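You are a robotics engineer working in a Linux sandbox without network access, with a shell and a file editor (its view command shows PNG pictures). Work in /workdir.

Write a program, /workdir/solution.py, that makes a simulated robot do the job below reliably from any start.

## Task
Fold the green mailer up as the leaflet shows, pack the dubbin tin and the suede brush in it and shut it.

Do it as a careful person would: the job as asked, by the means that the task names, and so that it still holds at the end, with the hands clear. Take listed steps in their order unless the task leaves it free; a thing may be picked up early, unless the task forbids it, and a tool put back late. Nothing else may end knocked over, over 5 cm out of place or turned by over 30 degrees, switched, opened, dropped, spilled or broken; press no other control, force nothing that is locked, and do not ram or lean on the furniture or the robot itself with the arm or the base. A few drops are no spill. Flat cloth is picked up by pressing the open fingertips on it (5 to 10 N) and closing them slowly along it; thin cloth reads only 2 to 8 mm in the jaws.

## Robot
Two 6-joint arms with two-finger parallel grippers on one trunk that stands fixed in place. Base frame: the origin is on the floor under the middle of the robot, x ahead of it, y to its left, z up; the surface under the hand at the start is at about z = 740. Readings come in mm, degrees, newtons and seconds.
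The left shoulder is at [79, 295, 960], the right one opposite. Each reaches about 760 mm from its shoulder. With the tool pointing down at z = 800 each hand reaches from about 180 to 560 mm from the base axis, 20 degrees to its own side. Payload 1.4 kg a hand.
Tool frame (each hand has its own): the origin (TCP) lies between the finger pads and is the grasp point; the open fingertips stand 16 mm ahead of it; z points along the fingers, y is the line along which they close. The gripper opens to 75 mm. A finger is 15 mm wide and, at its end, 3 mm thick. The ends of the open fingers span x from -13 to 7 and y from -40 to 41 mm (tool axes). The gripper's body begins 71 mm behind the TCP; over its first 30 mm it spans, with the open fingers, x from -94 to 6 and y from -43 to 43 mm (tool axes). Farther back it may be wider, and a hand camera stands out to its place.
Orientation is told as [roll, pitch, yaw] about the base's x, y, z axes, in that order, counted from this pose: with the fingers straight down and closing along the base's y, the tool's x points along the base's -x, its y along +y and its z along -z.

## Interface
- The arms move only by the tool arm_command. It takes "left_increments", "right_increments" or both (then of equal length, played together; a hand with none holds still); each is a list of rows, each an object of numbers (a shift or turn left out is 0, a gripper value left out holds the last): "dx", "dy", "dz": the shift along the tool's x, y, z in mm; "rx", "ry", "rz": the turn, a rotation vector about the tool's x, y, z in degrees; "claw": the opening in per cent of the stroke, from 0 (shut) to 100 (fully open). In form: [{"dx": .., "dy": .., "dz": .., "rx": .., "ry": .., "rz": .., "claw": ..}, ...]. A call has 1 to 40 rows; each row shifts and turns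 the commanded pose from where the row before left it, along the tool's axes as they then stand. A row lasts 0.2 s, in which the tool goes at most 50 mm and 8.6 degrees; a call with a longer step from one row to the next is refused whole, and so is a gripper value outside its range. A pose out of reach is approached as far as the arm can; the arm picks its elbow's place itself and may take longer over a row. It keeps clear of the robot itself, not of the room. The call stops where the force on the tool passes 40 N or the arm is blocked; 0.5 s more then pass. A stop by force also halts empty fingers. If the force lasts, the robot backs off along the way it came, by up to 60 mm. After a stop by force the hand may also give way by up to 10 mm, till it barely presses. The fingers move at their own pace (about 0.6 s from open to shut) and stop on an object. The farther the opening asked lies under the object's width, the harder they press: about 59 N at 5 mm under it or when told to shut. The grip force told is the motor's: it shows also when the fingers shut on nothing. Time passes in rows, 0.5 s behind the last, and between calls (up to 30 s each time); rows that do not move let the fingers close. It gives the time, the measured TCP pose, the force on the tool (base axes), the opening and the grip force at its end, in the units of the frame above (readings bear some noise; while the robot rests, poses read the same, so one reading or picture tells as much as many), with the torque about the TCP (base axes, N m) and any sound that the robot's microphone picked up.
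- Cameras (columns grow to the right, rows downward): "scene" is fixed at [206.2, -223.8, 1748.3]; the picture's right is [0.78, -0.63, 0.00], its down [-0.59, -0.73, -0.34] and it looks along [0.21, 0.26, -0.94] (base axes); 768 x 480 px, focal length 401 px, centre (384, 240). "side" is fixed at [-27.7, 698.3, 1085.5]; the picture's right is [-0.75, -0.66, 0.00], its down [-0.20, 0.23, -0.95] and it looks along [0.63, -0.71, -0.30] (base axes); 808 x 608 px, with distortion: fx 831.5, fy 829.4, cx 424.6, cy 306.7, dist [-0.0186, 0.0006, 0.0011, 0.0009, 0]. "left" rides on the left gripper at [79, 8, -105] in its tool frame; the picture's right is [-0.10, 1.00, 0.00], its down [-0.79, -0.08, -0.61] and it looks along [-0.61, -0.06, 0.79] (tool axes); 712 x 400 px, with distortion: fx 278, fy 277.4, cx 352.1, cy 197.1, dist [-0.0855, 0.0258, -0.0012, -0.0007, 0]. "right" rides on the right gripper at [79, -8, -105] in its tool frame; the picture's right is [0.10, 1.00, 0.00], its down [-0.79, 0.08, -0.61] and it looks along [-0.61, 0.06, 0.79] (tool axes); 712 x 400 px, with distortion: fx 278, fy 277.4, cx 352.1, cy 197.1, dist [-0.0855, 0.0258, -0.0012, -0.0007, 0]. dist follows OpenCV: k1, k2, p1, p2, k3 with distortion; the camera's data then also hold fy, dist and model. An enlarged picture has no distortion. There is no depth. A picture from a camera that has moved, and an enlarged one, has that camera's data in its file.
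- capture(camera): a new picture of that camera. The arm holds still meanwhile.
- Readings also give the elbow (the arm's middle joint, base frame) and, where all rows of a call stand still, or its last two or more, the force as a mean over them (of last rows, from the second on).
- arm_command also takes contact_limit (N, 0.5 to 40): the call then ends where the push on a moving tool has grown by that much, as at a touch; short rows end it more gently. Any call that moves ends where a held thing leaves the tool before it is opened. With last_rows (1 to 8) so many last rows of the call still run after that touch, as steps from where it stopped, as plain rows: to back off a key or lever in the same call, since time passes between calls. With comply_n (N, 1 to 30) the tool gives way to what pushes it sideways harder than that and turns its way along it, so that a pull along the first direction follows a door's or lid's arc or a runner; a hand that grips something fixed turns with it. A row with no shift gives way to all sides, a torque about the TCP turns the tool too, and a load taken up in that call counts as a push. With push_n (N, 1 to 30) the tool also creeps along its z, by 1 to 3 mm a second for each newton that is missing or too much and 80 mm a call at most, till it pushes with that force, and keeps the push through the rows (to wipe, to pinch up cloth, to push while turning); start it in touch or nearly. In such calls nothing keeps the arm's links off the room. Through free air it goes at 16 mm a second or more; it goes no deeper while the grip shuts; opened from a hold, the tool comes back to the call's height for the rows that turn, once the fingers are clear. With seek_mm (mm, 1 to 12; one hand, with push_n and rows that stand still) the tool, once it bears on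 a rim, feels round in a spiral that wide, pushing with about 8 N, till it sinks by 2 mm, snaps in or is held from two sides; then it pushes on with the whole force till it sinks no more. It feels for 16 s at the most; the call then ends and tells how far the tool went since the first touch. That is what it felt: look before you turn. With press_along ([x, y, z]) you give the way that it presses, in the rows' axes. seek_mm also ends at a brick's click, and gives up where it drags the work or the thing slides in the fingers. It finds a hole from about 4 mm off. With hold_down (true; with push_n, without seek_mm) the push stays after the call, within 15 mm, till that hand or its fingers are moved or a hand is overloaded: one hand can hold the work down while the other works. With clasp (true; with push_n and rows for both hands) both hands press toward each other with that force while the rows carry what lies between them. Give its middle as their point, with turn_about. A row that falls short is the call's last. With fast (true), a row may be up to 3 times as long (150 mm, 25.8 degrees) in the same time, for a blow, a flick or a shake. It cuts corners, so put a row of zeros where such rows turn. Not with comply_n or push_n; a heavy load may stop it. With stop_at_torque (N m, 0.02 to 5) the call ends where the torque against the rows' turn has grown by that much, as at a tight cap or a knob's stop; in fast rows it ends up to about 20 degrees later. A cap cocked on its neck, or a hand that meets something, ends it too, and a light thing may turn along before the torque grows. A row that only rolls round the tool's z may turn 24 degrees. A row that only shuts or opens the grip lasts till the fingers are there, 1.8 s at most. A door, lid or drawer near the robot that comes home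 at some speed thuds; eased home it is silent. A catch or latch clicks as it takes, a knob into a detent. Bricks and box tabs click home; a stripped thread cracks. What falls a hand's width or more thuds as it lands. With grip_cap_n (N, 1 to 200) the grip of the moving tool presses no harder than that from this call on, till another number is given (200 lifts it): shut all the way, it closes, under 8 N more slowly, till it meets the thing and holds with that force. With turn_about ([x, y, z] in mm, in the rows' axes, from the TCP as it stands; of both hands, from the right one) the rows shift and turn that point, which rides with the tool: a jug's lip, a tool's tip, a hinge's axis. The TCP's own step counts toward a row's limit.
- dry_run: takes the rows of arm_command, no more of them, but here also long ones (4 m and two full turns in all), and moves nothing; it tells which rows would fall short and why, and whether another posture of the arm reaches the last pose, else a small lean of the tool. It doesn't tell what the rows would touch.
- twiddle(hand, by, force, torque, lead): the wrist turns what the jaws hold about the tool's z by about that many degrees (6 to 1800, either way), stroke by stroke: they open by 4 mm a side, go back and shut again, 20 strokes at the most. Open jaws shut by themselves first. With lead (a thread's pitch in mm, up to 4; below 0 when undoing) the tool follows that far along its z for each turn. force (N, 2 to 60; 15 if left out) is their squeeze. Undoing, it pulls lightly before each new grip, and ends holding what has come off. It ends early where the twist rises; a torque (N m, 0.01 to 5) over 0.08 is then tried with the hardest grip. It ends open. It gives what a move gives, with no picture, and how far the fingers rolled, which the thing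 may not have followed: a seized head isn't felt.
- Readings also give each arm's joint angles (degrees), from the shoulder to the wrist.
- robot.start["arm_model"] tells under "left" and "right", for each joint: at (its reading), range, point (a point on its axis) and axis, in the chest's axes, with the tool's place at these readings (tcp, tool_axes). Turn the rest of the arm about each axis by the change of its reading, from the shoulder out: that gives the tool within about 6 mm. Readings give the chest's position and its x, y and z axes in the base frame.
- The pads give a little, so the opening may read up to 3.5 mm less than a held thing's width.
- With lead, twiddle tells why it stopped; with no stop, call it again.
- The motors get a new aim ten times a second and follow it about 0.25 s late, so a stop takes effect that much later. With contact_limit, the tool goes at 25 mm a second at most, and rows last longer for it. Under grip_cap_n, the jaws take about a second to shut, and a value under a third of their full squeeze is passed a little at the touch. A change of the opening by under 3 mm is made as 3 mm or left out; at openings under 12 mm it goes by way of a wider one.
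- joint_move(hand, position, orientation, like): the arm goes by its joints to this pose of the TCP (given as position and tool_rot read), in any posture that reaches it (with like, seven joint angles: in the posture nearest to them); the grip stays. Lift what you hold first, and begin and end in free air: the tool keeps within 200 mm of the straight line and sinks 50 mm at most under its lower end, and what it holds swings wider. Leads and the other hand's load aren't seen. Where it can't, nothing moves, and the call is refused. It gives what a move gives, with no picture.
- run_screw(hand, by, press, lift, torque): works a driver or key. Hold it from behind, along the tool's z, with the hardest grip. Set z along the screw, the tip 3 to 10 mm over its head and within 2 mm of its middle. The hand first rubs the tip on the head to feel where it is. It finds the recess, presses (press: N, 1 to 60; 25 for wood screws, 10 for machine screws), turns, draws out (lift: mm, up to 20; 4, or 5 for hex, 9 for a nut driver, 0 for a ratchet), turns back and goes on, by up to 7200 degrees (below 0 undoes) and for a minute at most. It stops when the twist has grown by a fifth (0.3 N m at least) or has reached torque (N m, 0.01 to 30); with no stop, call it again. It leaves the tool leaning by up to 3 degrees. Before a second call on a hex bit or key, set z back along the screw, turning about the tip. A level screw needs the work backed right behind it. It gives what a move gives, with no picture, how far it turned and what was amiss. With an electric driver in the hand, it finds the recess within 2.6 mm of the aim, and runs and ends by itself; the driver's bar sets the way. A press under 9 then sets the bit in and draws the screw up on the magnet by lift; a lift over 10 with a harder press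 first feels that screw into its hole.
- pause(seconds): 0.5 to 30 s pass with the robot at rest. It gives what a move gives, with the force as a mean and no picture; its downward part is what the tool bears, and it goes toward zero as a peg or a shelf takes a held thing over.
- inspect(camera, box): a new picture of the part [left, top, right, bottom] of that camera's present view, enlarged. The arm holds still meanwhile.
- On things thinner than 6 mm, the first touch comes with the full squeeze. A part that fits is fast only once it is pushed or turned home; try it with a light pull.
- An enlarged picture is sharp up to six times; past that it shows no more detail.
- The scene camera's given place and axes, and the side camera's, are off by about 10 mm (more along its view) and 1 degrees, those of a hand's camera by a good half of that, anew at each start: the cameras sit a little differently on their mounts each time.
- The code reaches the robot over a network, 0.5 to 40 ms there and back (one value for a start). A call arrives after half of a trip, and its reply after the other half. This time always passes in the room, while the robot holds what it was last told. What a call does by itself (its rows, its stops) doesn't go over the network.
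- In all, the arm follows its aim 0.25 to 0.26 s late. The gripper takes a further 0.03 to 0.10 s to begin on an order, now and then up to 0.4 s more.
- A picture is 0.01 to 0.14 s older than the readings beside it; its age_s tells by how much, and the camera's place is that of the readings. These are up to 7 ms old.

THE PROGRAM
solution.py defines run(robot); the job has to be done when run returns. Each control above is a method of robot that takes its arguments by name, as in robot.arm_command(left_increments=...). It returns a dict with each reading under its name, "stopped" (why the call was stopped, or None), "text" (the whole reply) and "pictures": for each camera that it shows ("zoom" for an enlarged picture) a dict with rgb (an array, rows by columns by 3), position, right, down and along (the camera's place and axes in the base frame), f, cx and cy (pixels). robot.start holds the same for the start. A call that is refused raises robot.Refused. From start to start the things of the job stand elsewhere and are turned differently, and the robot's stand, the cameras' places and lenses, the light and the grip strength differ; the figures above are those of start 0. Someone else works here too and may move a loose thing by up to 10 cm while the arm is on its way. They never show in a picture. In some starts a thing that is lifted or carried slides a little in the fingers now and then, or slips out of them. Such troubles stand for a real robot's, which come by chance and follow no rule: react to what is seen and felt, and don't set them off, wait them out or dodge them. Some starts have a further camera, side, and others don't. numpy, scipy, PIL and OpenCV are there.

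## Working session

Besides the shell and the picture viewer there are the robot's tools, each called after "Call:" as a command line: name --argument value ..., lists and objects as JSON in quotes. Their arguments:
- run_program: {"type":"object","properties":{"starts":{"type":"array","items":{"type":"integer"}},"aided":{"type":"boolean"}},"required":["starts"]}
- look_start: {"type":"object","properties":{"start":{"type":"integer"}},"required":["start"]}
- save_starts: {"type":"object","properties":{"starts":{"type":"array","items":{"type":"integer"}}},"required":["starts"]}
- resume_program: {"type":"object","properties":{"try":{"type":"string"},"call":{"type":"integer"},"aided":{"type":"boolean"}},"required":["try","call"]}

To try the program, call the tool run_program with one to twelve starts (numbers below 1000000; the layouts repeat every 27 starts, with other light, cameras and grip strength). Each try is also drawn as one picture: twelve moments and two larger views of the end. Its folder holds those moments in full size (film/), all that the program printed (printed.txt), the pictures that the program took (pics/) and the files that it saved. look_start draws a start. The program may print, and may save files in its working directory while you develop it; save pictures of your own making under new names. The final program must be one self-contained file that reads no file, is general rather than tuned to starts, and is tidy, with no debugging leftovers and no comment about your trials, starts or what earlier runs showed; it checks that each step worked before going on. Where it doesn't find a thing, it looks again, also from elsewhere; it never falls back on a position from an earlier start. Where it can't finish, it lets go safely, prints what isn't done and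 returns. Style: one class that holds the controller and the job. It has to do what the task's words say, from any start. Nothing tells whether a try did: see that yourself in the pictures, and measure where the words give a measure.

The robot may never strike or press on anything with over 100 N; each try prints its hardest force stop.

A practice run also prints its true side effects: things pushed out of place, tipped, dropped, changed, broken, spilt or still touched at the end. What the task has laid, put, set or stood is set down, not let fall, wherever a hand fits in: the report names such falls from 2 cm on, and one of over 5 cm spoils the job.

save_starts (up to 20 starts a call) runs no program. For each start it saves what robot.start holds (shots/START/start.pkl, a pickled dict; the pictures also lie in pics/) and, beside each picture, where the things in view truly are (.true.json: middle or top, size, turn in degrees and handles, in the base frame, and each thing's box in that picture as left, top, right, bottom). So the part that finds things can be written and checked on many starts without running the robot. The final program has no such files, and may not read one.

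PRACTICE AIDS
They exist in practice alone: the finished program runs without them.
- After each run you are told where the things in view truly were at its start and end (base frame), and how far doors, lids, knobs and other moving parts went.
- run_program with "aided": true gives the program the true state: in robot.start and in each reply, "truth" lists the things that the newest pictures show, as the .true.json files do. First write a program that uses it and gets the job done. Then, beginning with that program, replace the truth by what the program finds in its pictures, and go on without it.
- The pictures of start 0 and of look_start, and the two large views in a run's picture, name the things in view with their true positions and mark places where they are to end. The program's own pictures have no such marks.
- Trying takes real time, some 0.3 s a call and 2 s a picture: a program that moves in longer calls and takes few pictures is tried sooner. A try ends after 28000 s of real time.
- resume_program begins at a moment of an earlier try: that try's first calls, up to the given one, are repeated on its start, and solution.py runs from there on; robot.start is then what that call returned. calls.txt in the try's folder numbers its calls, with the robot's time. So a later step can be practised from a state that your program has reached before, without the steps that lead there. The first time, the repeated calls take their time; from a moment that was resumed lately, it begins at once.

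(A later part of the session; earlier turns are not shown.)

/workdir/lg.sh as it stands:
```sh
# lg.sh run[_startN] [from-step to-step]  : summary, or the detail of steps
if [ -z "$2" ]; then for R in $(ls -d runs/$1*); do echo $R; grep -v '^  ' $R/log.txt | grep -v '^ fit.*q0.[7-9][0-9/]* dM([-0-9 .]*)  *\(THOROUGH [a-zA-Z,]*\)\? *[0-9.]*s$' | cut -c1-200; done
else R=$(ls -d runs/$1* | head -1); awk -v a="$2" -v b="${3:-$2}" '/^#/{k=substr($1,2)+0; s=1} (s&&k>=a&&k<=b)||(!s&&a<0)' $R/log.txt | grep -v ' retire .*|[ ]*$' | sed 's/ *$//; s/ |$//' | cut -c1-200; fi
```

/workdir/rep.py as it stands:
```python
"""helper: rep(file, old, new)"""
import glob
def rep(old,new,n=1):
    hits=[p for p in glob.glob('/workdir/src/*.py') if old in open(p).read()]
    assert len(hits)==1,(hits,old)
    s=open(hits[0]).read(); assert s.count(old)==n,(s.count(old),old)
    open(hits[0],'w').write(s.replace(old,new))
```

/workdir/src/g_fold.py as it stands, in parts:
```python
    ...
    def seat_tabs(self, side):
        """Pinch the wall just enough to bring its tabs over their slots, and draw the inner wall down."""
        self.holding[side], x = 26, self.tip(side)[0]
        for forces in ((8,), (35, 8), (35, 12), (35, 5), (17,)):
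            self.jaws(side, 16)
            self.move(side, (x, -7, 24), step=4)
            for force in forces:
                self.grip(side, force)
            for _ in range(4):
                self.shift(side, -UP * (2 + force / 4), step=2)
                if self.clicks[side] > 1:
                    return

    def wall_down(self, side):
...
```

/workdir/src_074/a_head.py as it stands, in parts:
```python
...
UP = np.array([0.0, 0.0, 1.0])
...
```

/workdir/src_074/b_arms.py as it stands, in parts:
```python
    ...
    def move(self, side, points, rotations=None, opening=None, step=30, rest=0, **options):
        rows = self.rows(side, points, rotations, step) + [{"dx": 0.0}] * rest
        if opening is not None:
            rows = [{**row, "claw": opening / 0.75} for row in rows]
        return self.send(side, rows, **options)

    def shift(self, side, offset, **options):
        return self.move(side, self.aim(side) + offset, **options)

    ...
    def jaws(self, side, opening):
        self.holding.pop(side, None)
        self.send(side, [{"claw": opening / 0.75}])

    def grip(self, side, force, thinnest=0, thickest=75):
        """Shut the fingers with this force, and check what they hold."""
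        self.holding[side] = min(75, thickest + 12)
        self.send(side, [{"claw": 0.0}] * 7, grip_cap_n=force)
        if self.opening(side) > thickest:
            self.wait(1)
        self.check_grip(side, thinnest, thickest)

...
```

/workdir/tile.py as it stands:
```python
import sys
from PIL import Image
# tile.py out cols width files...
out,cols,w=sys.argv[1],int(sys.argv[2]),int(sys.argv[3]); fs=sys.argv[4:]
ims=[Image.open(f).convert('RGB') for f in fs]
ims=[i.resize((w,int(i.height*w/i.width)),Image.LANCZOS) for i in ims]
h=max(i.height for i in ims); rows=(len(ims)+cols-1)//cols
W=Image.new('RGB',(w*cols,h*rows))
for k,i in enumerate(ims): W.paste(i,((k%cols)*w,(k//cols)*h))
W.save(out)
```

```bash
cd /workdir && sh lg.sh 079 23 25| grep -v 'hold_base\|free_base.*|$' | sed -n '/press (.. .* 1[0-9])/,$p' | head -70
```

```text
  [1105] l press (89 -5 14) e(6 -2 -5) F(-1 1 2) o32 H21 | lo=87 lt=37 li=112
  [1107] l  (83 -5 15) e(2 -2 -3) F(-1 2 0) o8 H22 | B=89 lfe=90 lbe=90 lo=91 lt=56 li=123 rfe=90
  [1108] l seat_tabs.jaws (82 -5 15) e(3 -2 -3) F(-3 2 0) o16 H21 | lo=90 lt=53 li=118
  [1110] l seat_tabs (80 -7 27) e(3 0 -3) F(-2 2 -2) o16 H21 | lt=51 li=116
  [1112] l seat_tabs.grip (82 -7 27) e(1 0 -3) F(0 1 0) o9 H21 | lo=91 lt=57 li=122
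  [1113] l seat_tabs (81 -8 25) e(1 1 -5) F(1 -1 4) o8 H20 | lt=58 li=121
  [1115] l seat_tabs (82 -7 23) e(1 0 -7) F(1 -4 14) o9 H19 | lo=90 lt=60 li=120
  [1116] l seat_tabs (83 -6 19) e(0 -1 -7) F(1 -4 15) o9 H22 | li=119
  [1117] l seat_tabs (83 -5 16) e(0 -2 -8) F(2 -3 14) o9 H21 | lt=61
  [1118] l seat_tabs.jaws (80 -5 13) e(3 -2 -5) F(0 -1 0) o16 H20 | lt=54 li=117
  [1120] l seat_tabs (79 -7 25) e(4 0 -1) F(0 0 -2) o16 H21 | lt=50
  [1122] l seat_tabs.grip (81 -8 26) e(2 1 -2) F(-1 3 -6) o8 H21 | lo=91 lt=57 li=122
  [1124] l seat_tabs.grip (81 -8 26) e(1 1 -2) F(-1 4 -6) o8 H22
  [1126] l seat_tabs (82 -8 25) e(1 1 -5) F(1 1 2) o8 H20 | lt=58
  [1127] l seat_tabs (83 -9 24) e(0 2 -8) F(1 -4 17) o8 H20 | li=121
  [1128] l seat_tabs (84 -9 21) e(-1 2 -9) F(3 -9 30) o8 H20 | lo=90 lt=59 li=120
  [1129] l seat_tabs (84 -10 19) e(-1 3 -11) F(3 -9 31) o8 H21 | lt=60
  [1130] l seat_tabs.jaws (80 -7 12) e(2 0 -4) F(-1 1 2) o16 H22 | lt=53 li=118
  [1132] l seat_tabs (80 -9 24) e(3 2 0) F(-1 1 -4) o16 H20 | lt=50
  [1134] l seat_tabs.grip (82 -9 24) e(1 2 0) F(0 1 0) o8 H21 | lo=91 lt=57 li=122 rbe=90 M=417,54,-89
  [1136] l seat_tabs.grip (82 -9 24) e(0 2 0) F(0 0 1) o8 H20
  [1137] l seat_tabs (83 -10 23) e(-1 3 -4) F(1 -2 6) o8 H20 | lt=58 M=417,55,-89
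  [1138] l seat_tabs (84 -10 21) e(-1 3 -7) F(2 -7 17) o8 H20
  [1140] l seat_tabs (84 -11 19) e(-1 4 -10) F(3 -10 30) o8 H22 | lt=59 li=121
  [1141] l seat_tabs (85 -12 16) e(-2 5 -12) F(5 -13 37) o8 H21 | lo=90 lt=60 li=120
  [1142] l seat_tabs.jaws (80 -8 9) e(3 1 -5) F(-1 0 3) o16 H24 | lt=54 li=117
  [1144] l seat_tabs (81 -10 25) e(2 3 -1) F(-1 -1 -2) o14 H21 | lt=50 li=120
  [1146] l seat_tabs.grip (83 -10 26) e(0 3 -2) F(-1 3 0) o8 H20 | lo=91 lt=57 li=122
  [1148] l seat_tabs.grip (83 -10 26) e(0 3 -2) F(-2 4 0) o8 H21
  [1149] l seat_tabs (83 -10 25) e(0 3 -4) F(0 -1 2) o8 H19 | lt=58
  [1150] l seat_tabs (83 -10 24) e(-1 3 -6) F(2 -6 12) o8 H19
  [1151] l seat_tabs (83 -10 23) e(-1 3 -8) F(4 -9 22) o8 H20 | lt=59 li=121
  [1152] l seat_tabs (84 -11 21) e(-1 4 -10) F(3 -10 30) o8 H21 | lo=90 li=120
  [1153] l seat_tabs.jaws (80 -8 15) e(3 1 -4) F(0 0 1) o16 H21 | lt=54 li=116
  [1155] l seat_tabs (79 -9 25) e(4 2 -1) F(0 0 0) o17 H21 | lfe=89 lbe=89 lo=89 lt=50
  [1158] l seat_tabs.grip (81 -9 25) e(1 2 -1) F(2 -1 1) o9 H21 | lfe=90 lbe=90 lo=91 lt=56 li=122
  [1159] l seat_tabs (82 -10 23) e(0 3 -5) F(0 -2 10) o8 H20 | lt=58
  [1160] l seat_tabs (84 -10 21) e(-1 3 -10) F(4 -9 28) o8 H22 | lt=59 li=121
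  [1162] l seat_tabs (84 -9 22) e(0 0 0) F(3 -9 17) o8 H9 | lo=90 lt=60 li=120 stopped in row 4 (left hand): the force
!! roll the left wall in: the left hand was stopped
  [1164] l retire.jaws (83 -8 24) e(1 -2 -2) F(0 1 0) o75 H9 | lfe=89 lbe=86 lo=52 lt=34 li=71 M=418,55,-89
  [1172] r retire (392 -36 216) e(-3 -4 2) F(0 0 -2) o0 | M=417,54,-89
 fit81 scene q0.87/247 dM(-1 -0 0.6)    2.1s
#24 t1175.9 [F=89 B=89 tk=-2 lfe=89 lbe=86 lo=52 lt=34 li=71 rfe=90 rbe=90 ro=90 rt=79 ri=100 M=417,54,-89] -> roll the left wall in
  fit82 right q0.81/79 dM(-1 -0 0.6) [-0.2  0.8 -1.5 11.3  3.7  2. ]   0.3s
  [1194] l fly (149 -20 118) e(1 5 2) F(1 -1 0) o48 H21
  [1196] l fly (150 -20 118) e(0 5 2) F(0 -1 0) o48 H21
  [1197] l fly (151 -15 120) e(-1 0 0) F(-1 -2 0) o48 H21
  fit83 left q0.86/87 dM(-2 -1 0.9) [-1.5  3.6 -0.9  5.4  4.4  1.3]   0.1s
  [1200] l fly (187 -6 39) e(-2 -1 -1) F(1 0 1) o48 H21
  [1203] l press (117 -5 39) e(1 -2 -1) F(0 -2 1) o48 H20 | lo=53
  [1204] l press (92 -5 37) e(-5 -2 1) F(2 -2 2) o48 H20 | lbe=89 lo=86
  [1205] l press (92 0 35) e(2 -7 -4) F(1 0 0) o45 H21 | lfe=90 lo=82 lt=36 li=78
  [1206] l press (92 1 32) e(4 -8 -6) F(1 -2 2) o39 H21 | lo=81 lt=40 li=91
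  [1208] l press (90 2 22) e(6 -9 -6) F(0 -2 2) o36 H22 | lfe=89 lo=85 lt=42 li=100
  [1209] l press (90 2 13) e(5 -9 -4) F(0 -2 1) o33 H21 | lo=86 li=106
  [1211] l  (84 1 14) e(1 -8 -2) F(-2 1 0) o8 H22 | lfe=90 lbe=90 lo=91 lt=56 li=123
  [1212] l seat_tabs.jaws (84 1 14) e(1 -8 -2) F(-3 0 -1) o16 H21 | lo=90 lt=55 li=119
  [1213] l seat_tabs (80 0 25) e(4 -7 -1) F(-2 0 -1) o16 H21 | lt=51 li=116
  [1215] l seat_tabs.grip (84 0 25) e(0 -7 -1) F(-1 1 1) o10 H23 | lt=54 li=122
  [1217] l seat_tabs (83 -2 24) e(1 -5 -4) F(1 -1 2) o8 H20 | lo=91 lt=57 M=417,55,-89
  [1218] l seat_tabs (84 -1 23) e(0 -6 -7) F(0 -4 15) o8 H21 | lt=59 li=121
  [1219] l seat_tabs (85 -1 21) e(-1 -6 -9) F(2 -8 26) o8 H20 | lo=90 li=120
  [1220] l seat_tabs (85 -2 19) e(-1 -5 -11) F(3 -11 30) o8 H22 | lt=60
  [1222] l seat_tabs.jaws (83 0 24) e(1 -7 -16) F(-1 1 0) o16 H22 | lt=54 li=116
  [1224] l seat_tabs (81 0 25) e(3 -7 -1) F(-1 0 -2) o16 H21 | lt=51 li=117
  [1227] l seat_tabs.grip (84 -1 25) e(0 -6 -1) F(-2 4 0) o8 H22 | lo=91 lt=57 li=122
  [1229] l seat_tabs.grip (84 -1 25) e(0 -6 -1) F(-1 3 -1) o8 H23
  [1230] l seat_tabs (83 -2 24) e(1 -5 -4) F(0 1 8) o8 H21
  [1231] l seat_tabs (84 -1 23) e(0 -6 -7) F(1 -3 18) o8 H20 | lt=58 li=121
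```

```bash
cd /workdir && cat > ed3.py <<'EOF'
from rep import rep
rep('''        for forces in ((8,), (35, 8), (35, 12), (35, 5), (17,)):
            self.jaws(side, 16)
            self.move(side, (x, -7, 24), step=4)
            for force in forces:
                self.grip(side, force)
            for _ in range(4):
                self.shift(side, -UP * (2 + force / 4), step=2)
                if self.clicks[side] > 1:
                    return
''','''        for force in (8, 12, 6, 17):
            self.jaws(side, 16)
            self.move(side, (x, -7, 26), step=4)
            self.grip(side, force)
            self.shift(side, -UP * 15, step=2, contact_limit=30)
            if self.clicks[side] > 1:
                return
''')
EOF
python3 ed3.py; sh lg.sh 075_start7 | cut -c1-150 | head -50; sh lg.sh 075_start7 | grep -n "break" | head -2
```

```text
runs/075_start7
 fit7 scene q0.84/458 dM(-4 1 -0.3)  OFF F:3/0 THOROUGH lo,ro 0.6s
BEARINGS edge 296.0 end 380.0 hub [420. -14.] desk [445. -14.] berth [420   0   0] mount [-3.7  0.6  1.2] [ 3.4 -0.6  4.4] err [ 0.6 -2.1 -1.8  2.2  4
#0 t25.2 [M=534,79,55] -> set the tin aside
 fit8 scene q0.84/458 dM(-4 1 -0.3)  OFF F:3/0  0.4s
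 fit9 scene q0.84/458 dM(-4 1 -0.3)  OFF F:3/0 lid:-4/0 THOROUGH lo,ro 0.5s
#1 t50.1 [M=534,79,55] -> set the brush aside
 fit10 scene q0.84/458 dM(-5 1 -0.3)  OFF F:3/0 lid:-5/0  0.4s
 fit11 scene q0.84/458 dM(-5 1 -0.3)  OFF F:3/0 lid:-5/0 THOROUGH lo,ro 0.6s
#2 t74.2 [M=534,79,55] -> slide the blank to where it can be turned
 fit13 scene q0.82/445 dM(-4 2 -0.7)  OFF lid:-6/0  0.4s
 fit14 scene q0.82/445 dM(-4 2 -0.7)  OFF lid:-7/0 THOROUGH lo,ro 0.8s
#3 t98.0 [M=500,-31,54] -> turn the blank by 30 degrees or more
 fit16 scene q0.83/423 dM(-3 2 0.1)  OFF B:3/0 lid:-11/0  0.5s
 fit17 scene q0.83/423 dM(-3 2 0.1)  OFF B:4/0 lid:-12/0 THOROUGH lo,ro 0.7s
#4 t118.9 [M=520,-68,36] -> turn the blank by 30 degrees or more
 fit19 scene q0.82/454 dM(-2 2 -0.5)  OFF B:4/0 lid:-9/0  0.5s
 fit20 scene q0.82/453 dM(-2 2 -0.5)  OFF B:4/0 lid:-9/0 THOROUGH lo,ro 0.6s
#5 t138.7 [M=489,-28,12] -> slide the blank between the hands
 fit22 scene q0.82/431 dM(-1 2 -0.4)  OFF lid:-8/0  0.4s
 fit23 scene q0.82/431 dM(-1 2 -0.4)  OFF F:3/0 lid:-8/0 THOROUGH lo,ro 0.6s
#6 t160.7 [M=447,-14,11] -> lift the tuck flap
 fit26 scene q0.79/386 dM(-0 2 -0.3)  OFF F:4/0  1.3s
 fit27 scene q0.79/386 dM(-0 2 -0.3)  OFF F:4/0 THOROUGH lo,ro 1.0s
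#7 t202.9 [lid=21 M=447,-14,11] -> break the walls' creases
 fit30 scene q0.77/347 dM(-0 -0 -0.2)  OFF F:11/19  1.6s
 fit31 scene q0.77/347 dM(-0 -0 -0.2)  OFF F:14/19 THOROUGH lo,ro 0.8s
#8 t272.9 [F=19 B=29 lid=34 tk=-9 M=444,-19,10] -> raise the front wall
#9 t325.2 [F=87 B=29 lid=34 tk=-9 lfe=-12 rfe=-12 M=444,-19,10] -> raise the back wall
 fit37 scene q0.73/259 dM(-0 -2 -0.6)  OFF B:66/48 lid:6/31 tk:-0/-10  3.3s
#10 t372.8 [F=81 B=48 lid=31 tk=-10 lfe=-12 rfe=-12 M=445,-21,11] -> raise the front wall
 fit41 scene q0.88/272 dM(-0 -2 -0.6)  OFF rfe:2/-43  2.2s
 fit42 scene q0.88/270 dM(-0 -2 -0.6)  OFF rfe:2/-43 THOROUGH ro 0.5s
#11 t430.8 [F=95 B=36 lid=30 tk=-10 lfe=-43 rfe=-43 M=445,-21,11] -> raise the back wall
 fit45 scene q0.90/229 dM(0 -2 -0.4)  OFF B:82/85 lid:2/-5 rfe:2/-43 rbe:-0/-12 lbe:-1/-12  2.1s
 fit46 scene q0.94/247 dM(0 -2 -0.4)  OFF B:82/85 lid:3/-5 rbe:-0/-12 lbe:-1/-12 THOROUGH F,rfe 0.7s
#12 t479.2 [F=82 B=85 lid=-5 tk=-10 lfe=-43 lbe=-12 rfe=-43 rbe=-12 M=444,-21,11] -> turn the box to face the robot
 fit48 scene q0.86/271 dM(0 -1 -0.1)  OFF B:95/86 lid:-11/2 rbe:1/-12 lbe:-1/-12  1.2s
#13 t506.1 [F=83 B=86 lid=2 tk=-7 lfe=-42 lbe=-12 rfe=-34 rbe=-12 M=457,-18,-89] -> fold the right ears in
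 fit51 scene q0.79/324 dM(0 -1 -0.9)  OFF B:86/82 lid:-4/0 rfe:114/-75 rbe:90/-12 lbe:1/-12  1.9s
 fit52 scene q0.86/339 dM(0 -1 -0.9)  OFF rfe:118/-75 THOROUGH lfe,rfe,B,lbe,rbe,F 2.1s
#14 t566.4 [F=95 B=82 tk=-7 lfe=-42 lbe=-12 rfe=-75 rbe=-12 M=487,3,-64] -> turn the box to face the robot
 fit54 scene q0.86/339 dM(-0 -0 -0.3)  OFF rfe:118/-75  1.7s
 fit55 scene q0.86/340 dM(-0 -0 -0.3)  OFF rfe:120/-75 THOROUGH F,rfe 1.0s
#15 t592.2 [F=95 B=87 lid=2 tk=-8 lfe=-42 lbe=-12 rfe=-75 rbe=-12 M=453,-16,-88] -> fold the right ears in
 fit58 scene q0.90/352 dM(0 -0 -0.2)  OFF rfe:120/-75  2.0s
 fit59 scene q0.90/352 dM(0 -0 -0.2)  OFF rfe:120/-75 THOROUGH F,rfe 0.9s
#16 t641.0 [F=95 B=77 lid=2 tk=-8 lfe=-42 lbe=-12 rfe=-75 rbe=81 M=452,-15,-88] -> fold the left ears in
 fit62 scene q0.84/366 dM(-1 -1 -0.1)  OFF rfe:119/-75 lfe:94/-74 lbe:93/-12  2.2s
 fit63 scene q0.84/366 dM(-1 -1 -0.1)  OFF rfe:119/-75 lfe:94/-74 lbe:93/-12 THOROUGH lfe,rfe,B,lbe,F 2.2s
25:#7 t202.9 [lid=21 M=447,-14,11] -> break the walls' creases
```

```bash
cd /workdir && sh lg.sh 075_start7 7 9 | grep -v 'fly\|^ fit' | cut -c1-170; sh lg.sh 075_start7 13 | grep -v 'hold_base\|^ fit' | cut -c1-150;  sh lg.sh 075_start0 | cut -c1-140 | grep -v '^ fit' | head -30
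```

```text
#7 t202.9 [lid=21 M=447,-14,11] -> break the walls' creases
  fit28 right q0.76/104 dM(-0 2 -0.2) [ 0.7 -1.5 -1.7 -2.9  2.7  3.8] OFF F:4/0  0.2s
  [214] r pin.touch (0 -74 1) e(0 0 0) F(3 -1 2) o0 |  stopped in row 9 (right hand): the force
  [216] r pin.bear_down (2 -75 -4) e(-4 -9 -14) F(-2 -4 27) o0
  fit29 left q0.82/108 dM(-0 1 -0.8) [-0.1 -0.6  0.  -2.2 -4.6  0.8]   0.2s
  [222] l  (22 222 55) e(-2 -1 0) F(-1 0 1) o50 H26
  [227] l grip (19 221 55) e(1 0 0) F(2 3 0) o2 H25 | lid=22 tk=7
  [231] l follow (18 45 256) e(2 -6 2) F(0 4 -1) o3 H26 | F=48 B=9 lid=33 tk=-15 lo=3 ro=3 M=451,-31,11,t48
  wait 3 | tk=-14
  [238] l follow (19 175 158) e(1 -4 2) F(3 2 2) o2 H26 | F=19 B=2 lid=30 tk=-2 M=448,-16,11,t19
  [240] r lift (3 -87 60) e(-1 -3 8) F(-1 0 -2) o0 H1 | lid=29 lo=1 ro=1 M=447,-18,11,t19
  [242] l follow (21 217 55) e(-1 -2 1) F(1 0 2) o2 H1 | B=0 lid=22 tk=6 rfe=1 M=444,-20,10
  [250] r pin.touch (0 7 3) e(0 0 0) F(0 0 2) o0 H1 |  stopped in row 8 (right hand): the force
  [252] r pin.bear_down (3 6 -3) e(0 -16 -17) F(-3 -7 24) o0 H1
  [257] l follow (22 4 165) e(0 0 0) F(2 5 2) o3 H26 | B=68 lid=55 tk=-29   SHORT row 20 (row 20: the arm would meet the other arm; short by 4.0 mm and 1.0 degrees)
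  [259] l follow (23 124 151) e(-3 5 8) F(-3 0 3) o3 H24 | B=24 lid=53 tk=-8 M=444,-19,10
  [261] l jaws (22 124 151) e(-2 5 7) F(0 0 -1) o50 H24 | B=28 lid=38 tk=-9
  [262] l  (44 139 203) e(1 8 7) F(0 1 -2) o50 H25 | B=29 lid=34
  [264] r lift (3 -21 80) e(-1 -2 11) F(-2 1 -2) o0 H2
#8 t272.9 [F=19 B=29 lid=34 tk=-9 M=444,-19,10] -> raise the front wall
  fit32 right q0.66/97 dM(0 1 -0.7) [ 1.3 -1.4 -2.1 -0.4 -3.8  2.7] OFF F:15/19  0.2s
  [284] r touch (27 -119 1) e(0 0 0) F(-3 -2 1) o0 |  stopped in row 7 (right hand): the force
  fit33 left q0.71/71 dM(0 -1 -0.4) [-0.9 -0.3  0.  -2.7 -1.7  2.7] OFF F:16/19  0.2s
  [294] l pin.touch (1 19 2) e(0 0 0) F(1 1 -1) o0 H1 |  stopped in row 9 (left hand): the force
  [296] l pin.bear_down (2 21 -2) e(4 16 -13) F(0 5 17) o0 H1
  [301] r sweep_wall (28 -28 19) e(-3 14 -6) F(0 -12 15) o0 H17 | F=142 lfe=-13 lo=0 rfe=-13 ro=0
  [303] r sweep_wall (28 -27 18) e(-3 13 -5) F(-2 -8 10) o0 H18 | F=145 lfe=-24 rfe=-24
  wait 8 | F=146 lfe=-28 rfe=-28
  [313] r sweep_wall (22 -127 61) e(3 3 2) F(0 0 -1) o0 H18 | F=87 lfe=-12 rfe=-12
  [316] l lift (4 29 123) e(-2 2 7) F(0 0 -1) o0 H2
#9 t325.2 [F=87 B=29 lid=34 tk=-9 lfe=-12 rfe=-12 M=444,-19,10] -> raise the back wall
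  fit35 right q0.94/96 dM(-1 -2 -0.1) [ 1.  -1.  -1.9 -2.8 -2.1  1.4]   0.1s
  [336] r pin.touch (1 -18 3) e(0 0 0) F(2 0 2) o0 | F=85 stopped in row 8 (right hand): the force
  [338] r pin.bear_down (2 -19 0) e(0 -10 -11) F(2 -4 16) o0 | F=81
  fit36 left q0.88/32 dM(-0 -3 -0.3) [-1.5 -0.4 -0.1 -1.2 -3.8  1.3] OFF F:86/81 lid:37/34  0.1s
  [348] l sweep_wall (8 49 2) e(-8 -35 10) F(0 15 6) o0 H22 | B=84 lid=31 M=444,-21,11
  [351] l sweep_wall (8 48 2) e(-8 -34 11) F(0 18 10) o0 H19
  wait 8
  [361] l sweep_wall (-5 123 59) e(5 1 3) F(-2 -1 -1) o0 H20 | B=48 tk=-10 M=445,-21,11
  [362] l  (-1 203 71) e(1 -3 -1) F(0 0 0) o0 H19
  [364] r lift (1 -40 105) e(0 0 7) F(-1 1 -1) o0 H1
#13 t506.1 [F=83 B=86 lid=2 tk=-7 lfe=-42 lbe=-12 rfe=-34 rbe=-12 M=457,-18,-89] -> fold the right ears in
  fit49 left q0.72/149 dM(-2 0 -0.2) [-0.8  0.3 -0.3 -2.4 -2.3 -0.3] OFF B:95/86 lid:-11/2 rbe:1/-12 lbe:-1/-12  0.2s
  [524] r fly (172 -50 90) e(-2 0 0) F(1 -1 1) o0 H20
  fit50 right q0.80/156 dM(-1 -1 0.1) [ 1.5 -0.5 -1.9 -1.4 -0.8  3. ] OFF B:94/86 lid:-10/2 rbe:1/-12 lbe:-1/-12  0.3s
  [527] r fly (119 -92 17) e(-1 0 0) F(0 1 2) o0 H20
  [531] r  (54 -43 20) e(0 7 1) F(0 0 -1) o0 H21 | F=95 B=83 lid=1 rfe=-128 ro=0 M=486,2,-68
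  wait 6 | F=96
  [539] r  (135 -10 26) e(0 -5 -1) F(-1 -2 1) o0 H22 | B=82 lid=0 rfe=-64 M=490,3,-65
  [541] r fly (115 95 19) e(1 1 -2) F(0 1 1) o0 H21 | F=95
  [545] r  (67 44 17) e(-12 -9 4) F(10 -1 4) o0 H21 | F=110 rfe=-80
  wait 6
  [553] r  (137 15 29) e(-2 -5 1) F(-1 2 -2) o0 H21 | F=95 rfe=-75
  [554] r  (182 5 68) e(-2 -5 2) F(-1 0 -1) o0 H21
  [556] l free_base.lift (-56 3 108) e(-2 0 5) F(0 2 -1) o0 H2 | M=487,3,-64
  [558] l free_base (-192 -35 164) e(2 -5 -4) F(1 2 1) o0 H2
runs/075_start0
BEARINGS edge 292.0 end 488.0 hub [420.  50.] desk [445.  50.] berth [420.  89. 180.] mount [-3.   0.3  2.9] [0.4 0.6 4.7] err [ 0.7  0.6  1
#0 t23.6 [M=410,142,-117] -> set the brush aside
#1 t52.0 [M=410,142,-117] -> turn the blank by 60 degrees or more
#2 t78.3 [M=366,124,-159] -> turn the blank by 0 degrees or more
#3 t96.3 [M=369,120,-161] -> turn the blank by 0 degrees or more
#4 t114.0 [M=372,117,-164] -> turn the blank by 0 degrees or more
#5 t131.7 [M=377,110,-168] -> slide the blank between the hands
#6 t151.1 [M=414,90,-168] -> lift the tuck flap
#7 t193.4 [lid=18 M=414,90,-168] -> break the walls' creases
!! break the walls' creases: the right hand fell short
#8 t254.8 [F=21 B=21 lid=24 tk=-4 M=409,100,-168] -> break the walls' creases
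!! break the walls' creases: the mailer is not where it was
#9 t279.2 [F=18 B=20 lid=22 tk=-4 M=406,105,-170] -> break the walls' creases
!! break the walls' creases: the right hand does not hold what it should
#10 t310.5 [F=18 B=20 lid=21 tk=-4 M=405,112,-173] -> break the walls' creases
!! break the walls' creases: the right hand does not hold what it should
#11 t343.9 [F=18 B=20 lid=21 tk=-4 M=405,118,-175] -> break the walls' creases
!! break the walls' creases: the right hand does not hold what it should
#12 t377.0 [F=18 B=20 lid=21 tk=-4 M=404,123,-178] -> break the walls' creases
!! Not done: could not break the walls' creases (5 tries were not enough); the steps after that are left undone.
END t377 calls 224 wall 327
```

```bash
cd /workdir && cat t5.py; python3 tile.py v/a.png 4 300 runs/075_start17/room.png runs/075_start0/room.png runs/075_start2/room.png runs/075_start7/room.png; ls runs/075_start17/pics | head -20
```

```text
import pickle,json,time,sys
exec(''.join(open(f'src/{n}.py').read() for n in ('a_head','b_arms','c_model','d_vision')))
np.set_printoptions(precision=1,suppress=True,linewidth=200)
class R: pass
sh={1:[],-1:[]}; ims=[]
for s in range(40):
    r=R(); r.start=st=pickle.load(open(f'shots/{s}/start.pkl','rb')); m=MailerPacker(r); t=time.time()
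    T={t['name']:t for t in json.load(open(f'shots/{s}/pics/000_scene.true.json'))['things']}
    v=m.prepare(st['pictures']['scene']); q=m.fit_mailer(v,search=(150,180)); o='%2d q%.2f'%(s,q or 0)
    M=T['green mailer']; e=m.state[:2]-M['centre'][:2]; o+=f" e{e} {wrap(m.state[2]-M['yaw']):.1f}"
    for n,k,c in (('tin','dubbin tin',(480,250)),('brush','suede brush',(520,-250))):
        cc,p=m.find_thing(v,n,c,240); o+=f' {n} {cc:.2f}'
        if k in T: o+=f" {p[:2]-T[k]['centre'][:2]-e}"+(f" {wrap(p[2]-T[k]['yaw'],180):.0f}" if n=='brush' else '')
    eye,ax=m.camera(v,m.state); ys=np.arange(-500,500,10.); ok=np.ones(100,bool)
    for x,z in((340,0),(500,0),(480,100)):
        px=m.project(v,eye,ax,np.stack([ys*0+x,ys,ys*0+740+z],1)); ok&=((px>0)&(px<v['green'].shape[::-1])).all(1)
    o+=' view %d %d'%(ys[ok].min(),ys[ok].max())
    for side,h in HANDS.items():
        w=m.prepare(st['pictures'][h],side)
        try:
            if m.calibrate_mount(side,w): sh[side].append(m.mount[side])
        except Exception as x: pass
    m.note_bench(v); ims.append(m.bare[::-1,::-1].astype(np.uint8)*255)
    print(o,'%.1fs'%(time.time()-t))
for k,a in sh.items(): a=np.array(a); print(k,len(a),np.median(a,0),a.mean(0),a.std(0))
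cv2.imwrite('v/a.png',np.vstack([np.hstack(ims[i:i+5]) for i in range(0,20,5)]))
000_left.json
000_left.png
000_right.json
000_right.png
000_scene.json
000_scene.png
000_side.json
000_side.png
005_scene.json
005_scene.png
006_zoom.json
006_zoom.png
010_right.json
010_right.png
016_right.json
016_right.png
019_left.json
019_left.png
025_left.json
025_left.png
```

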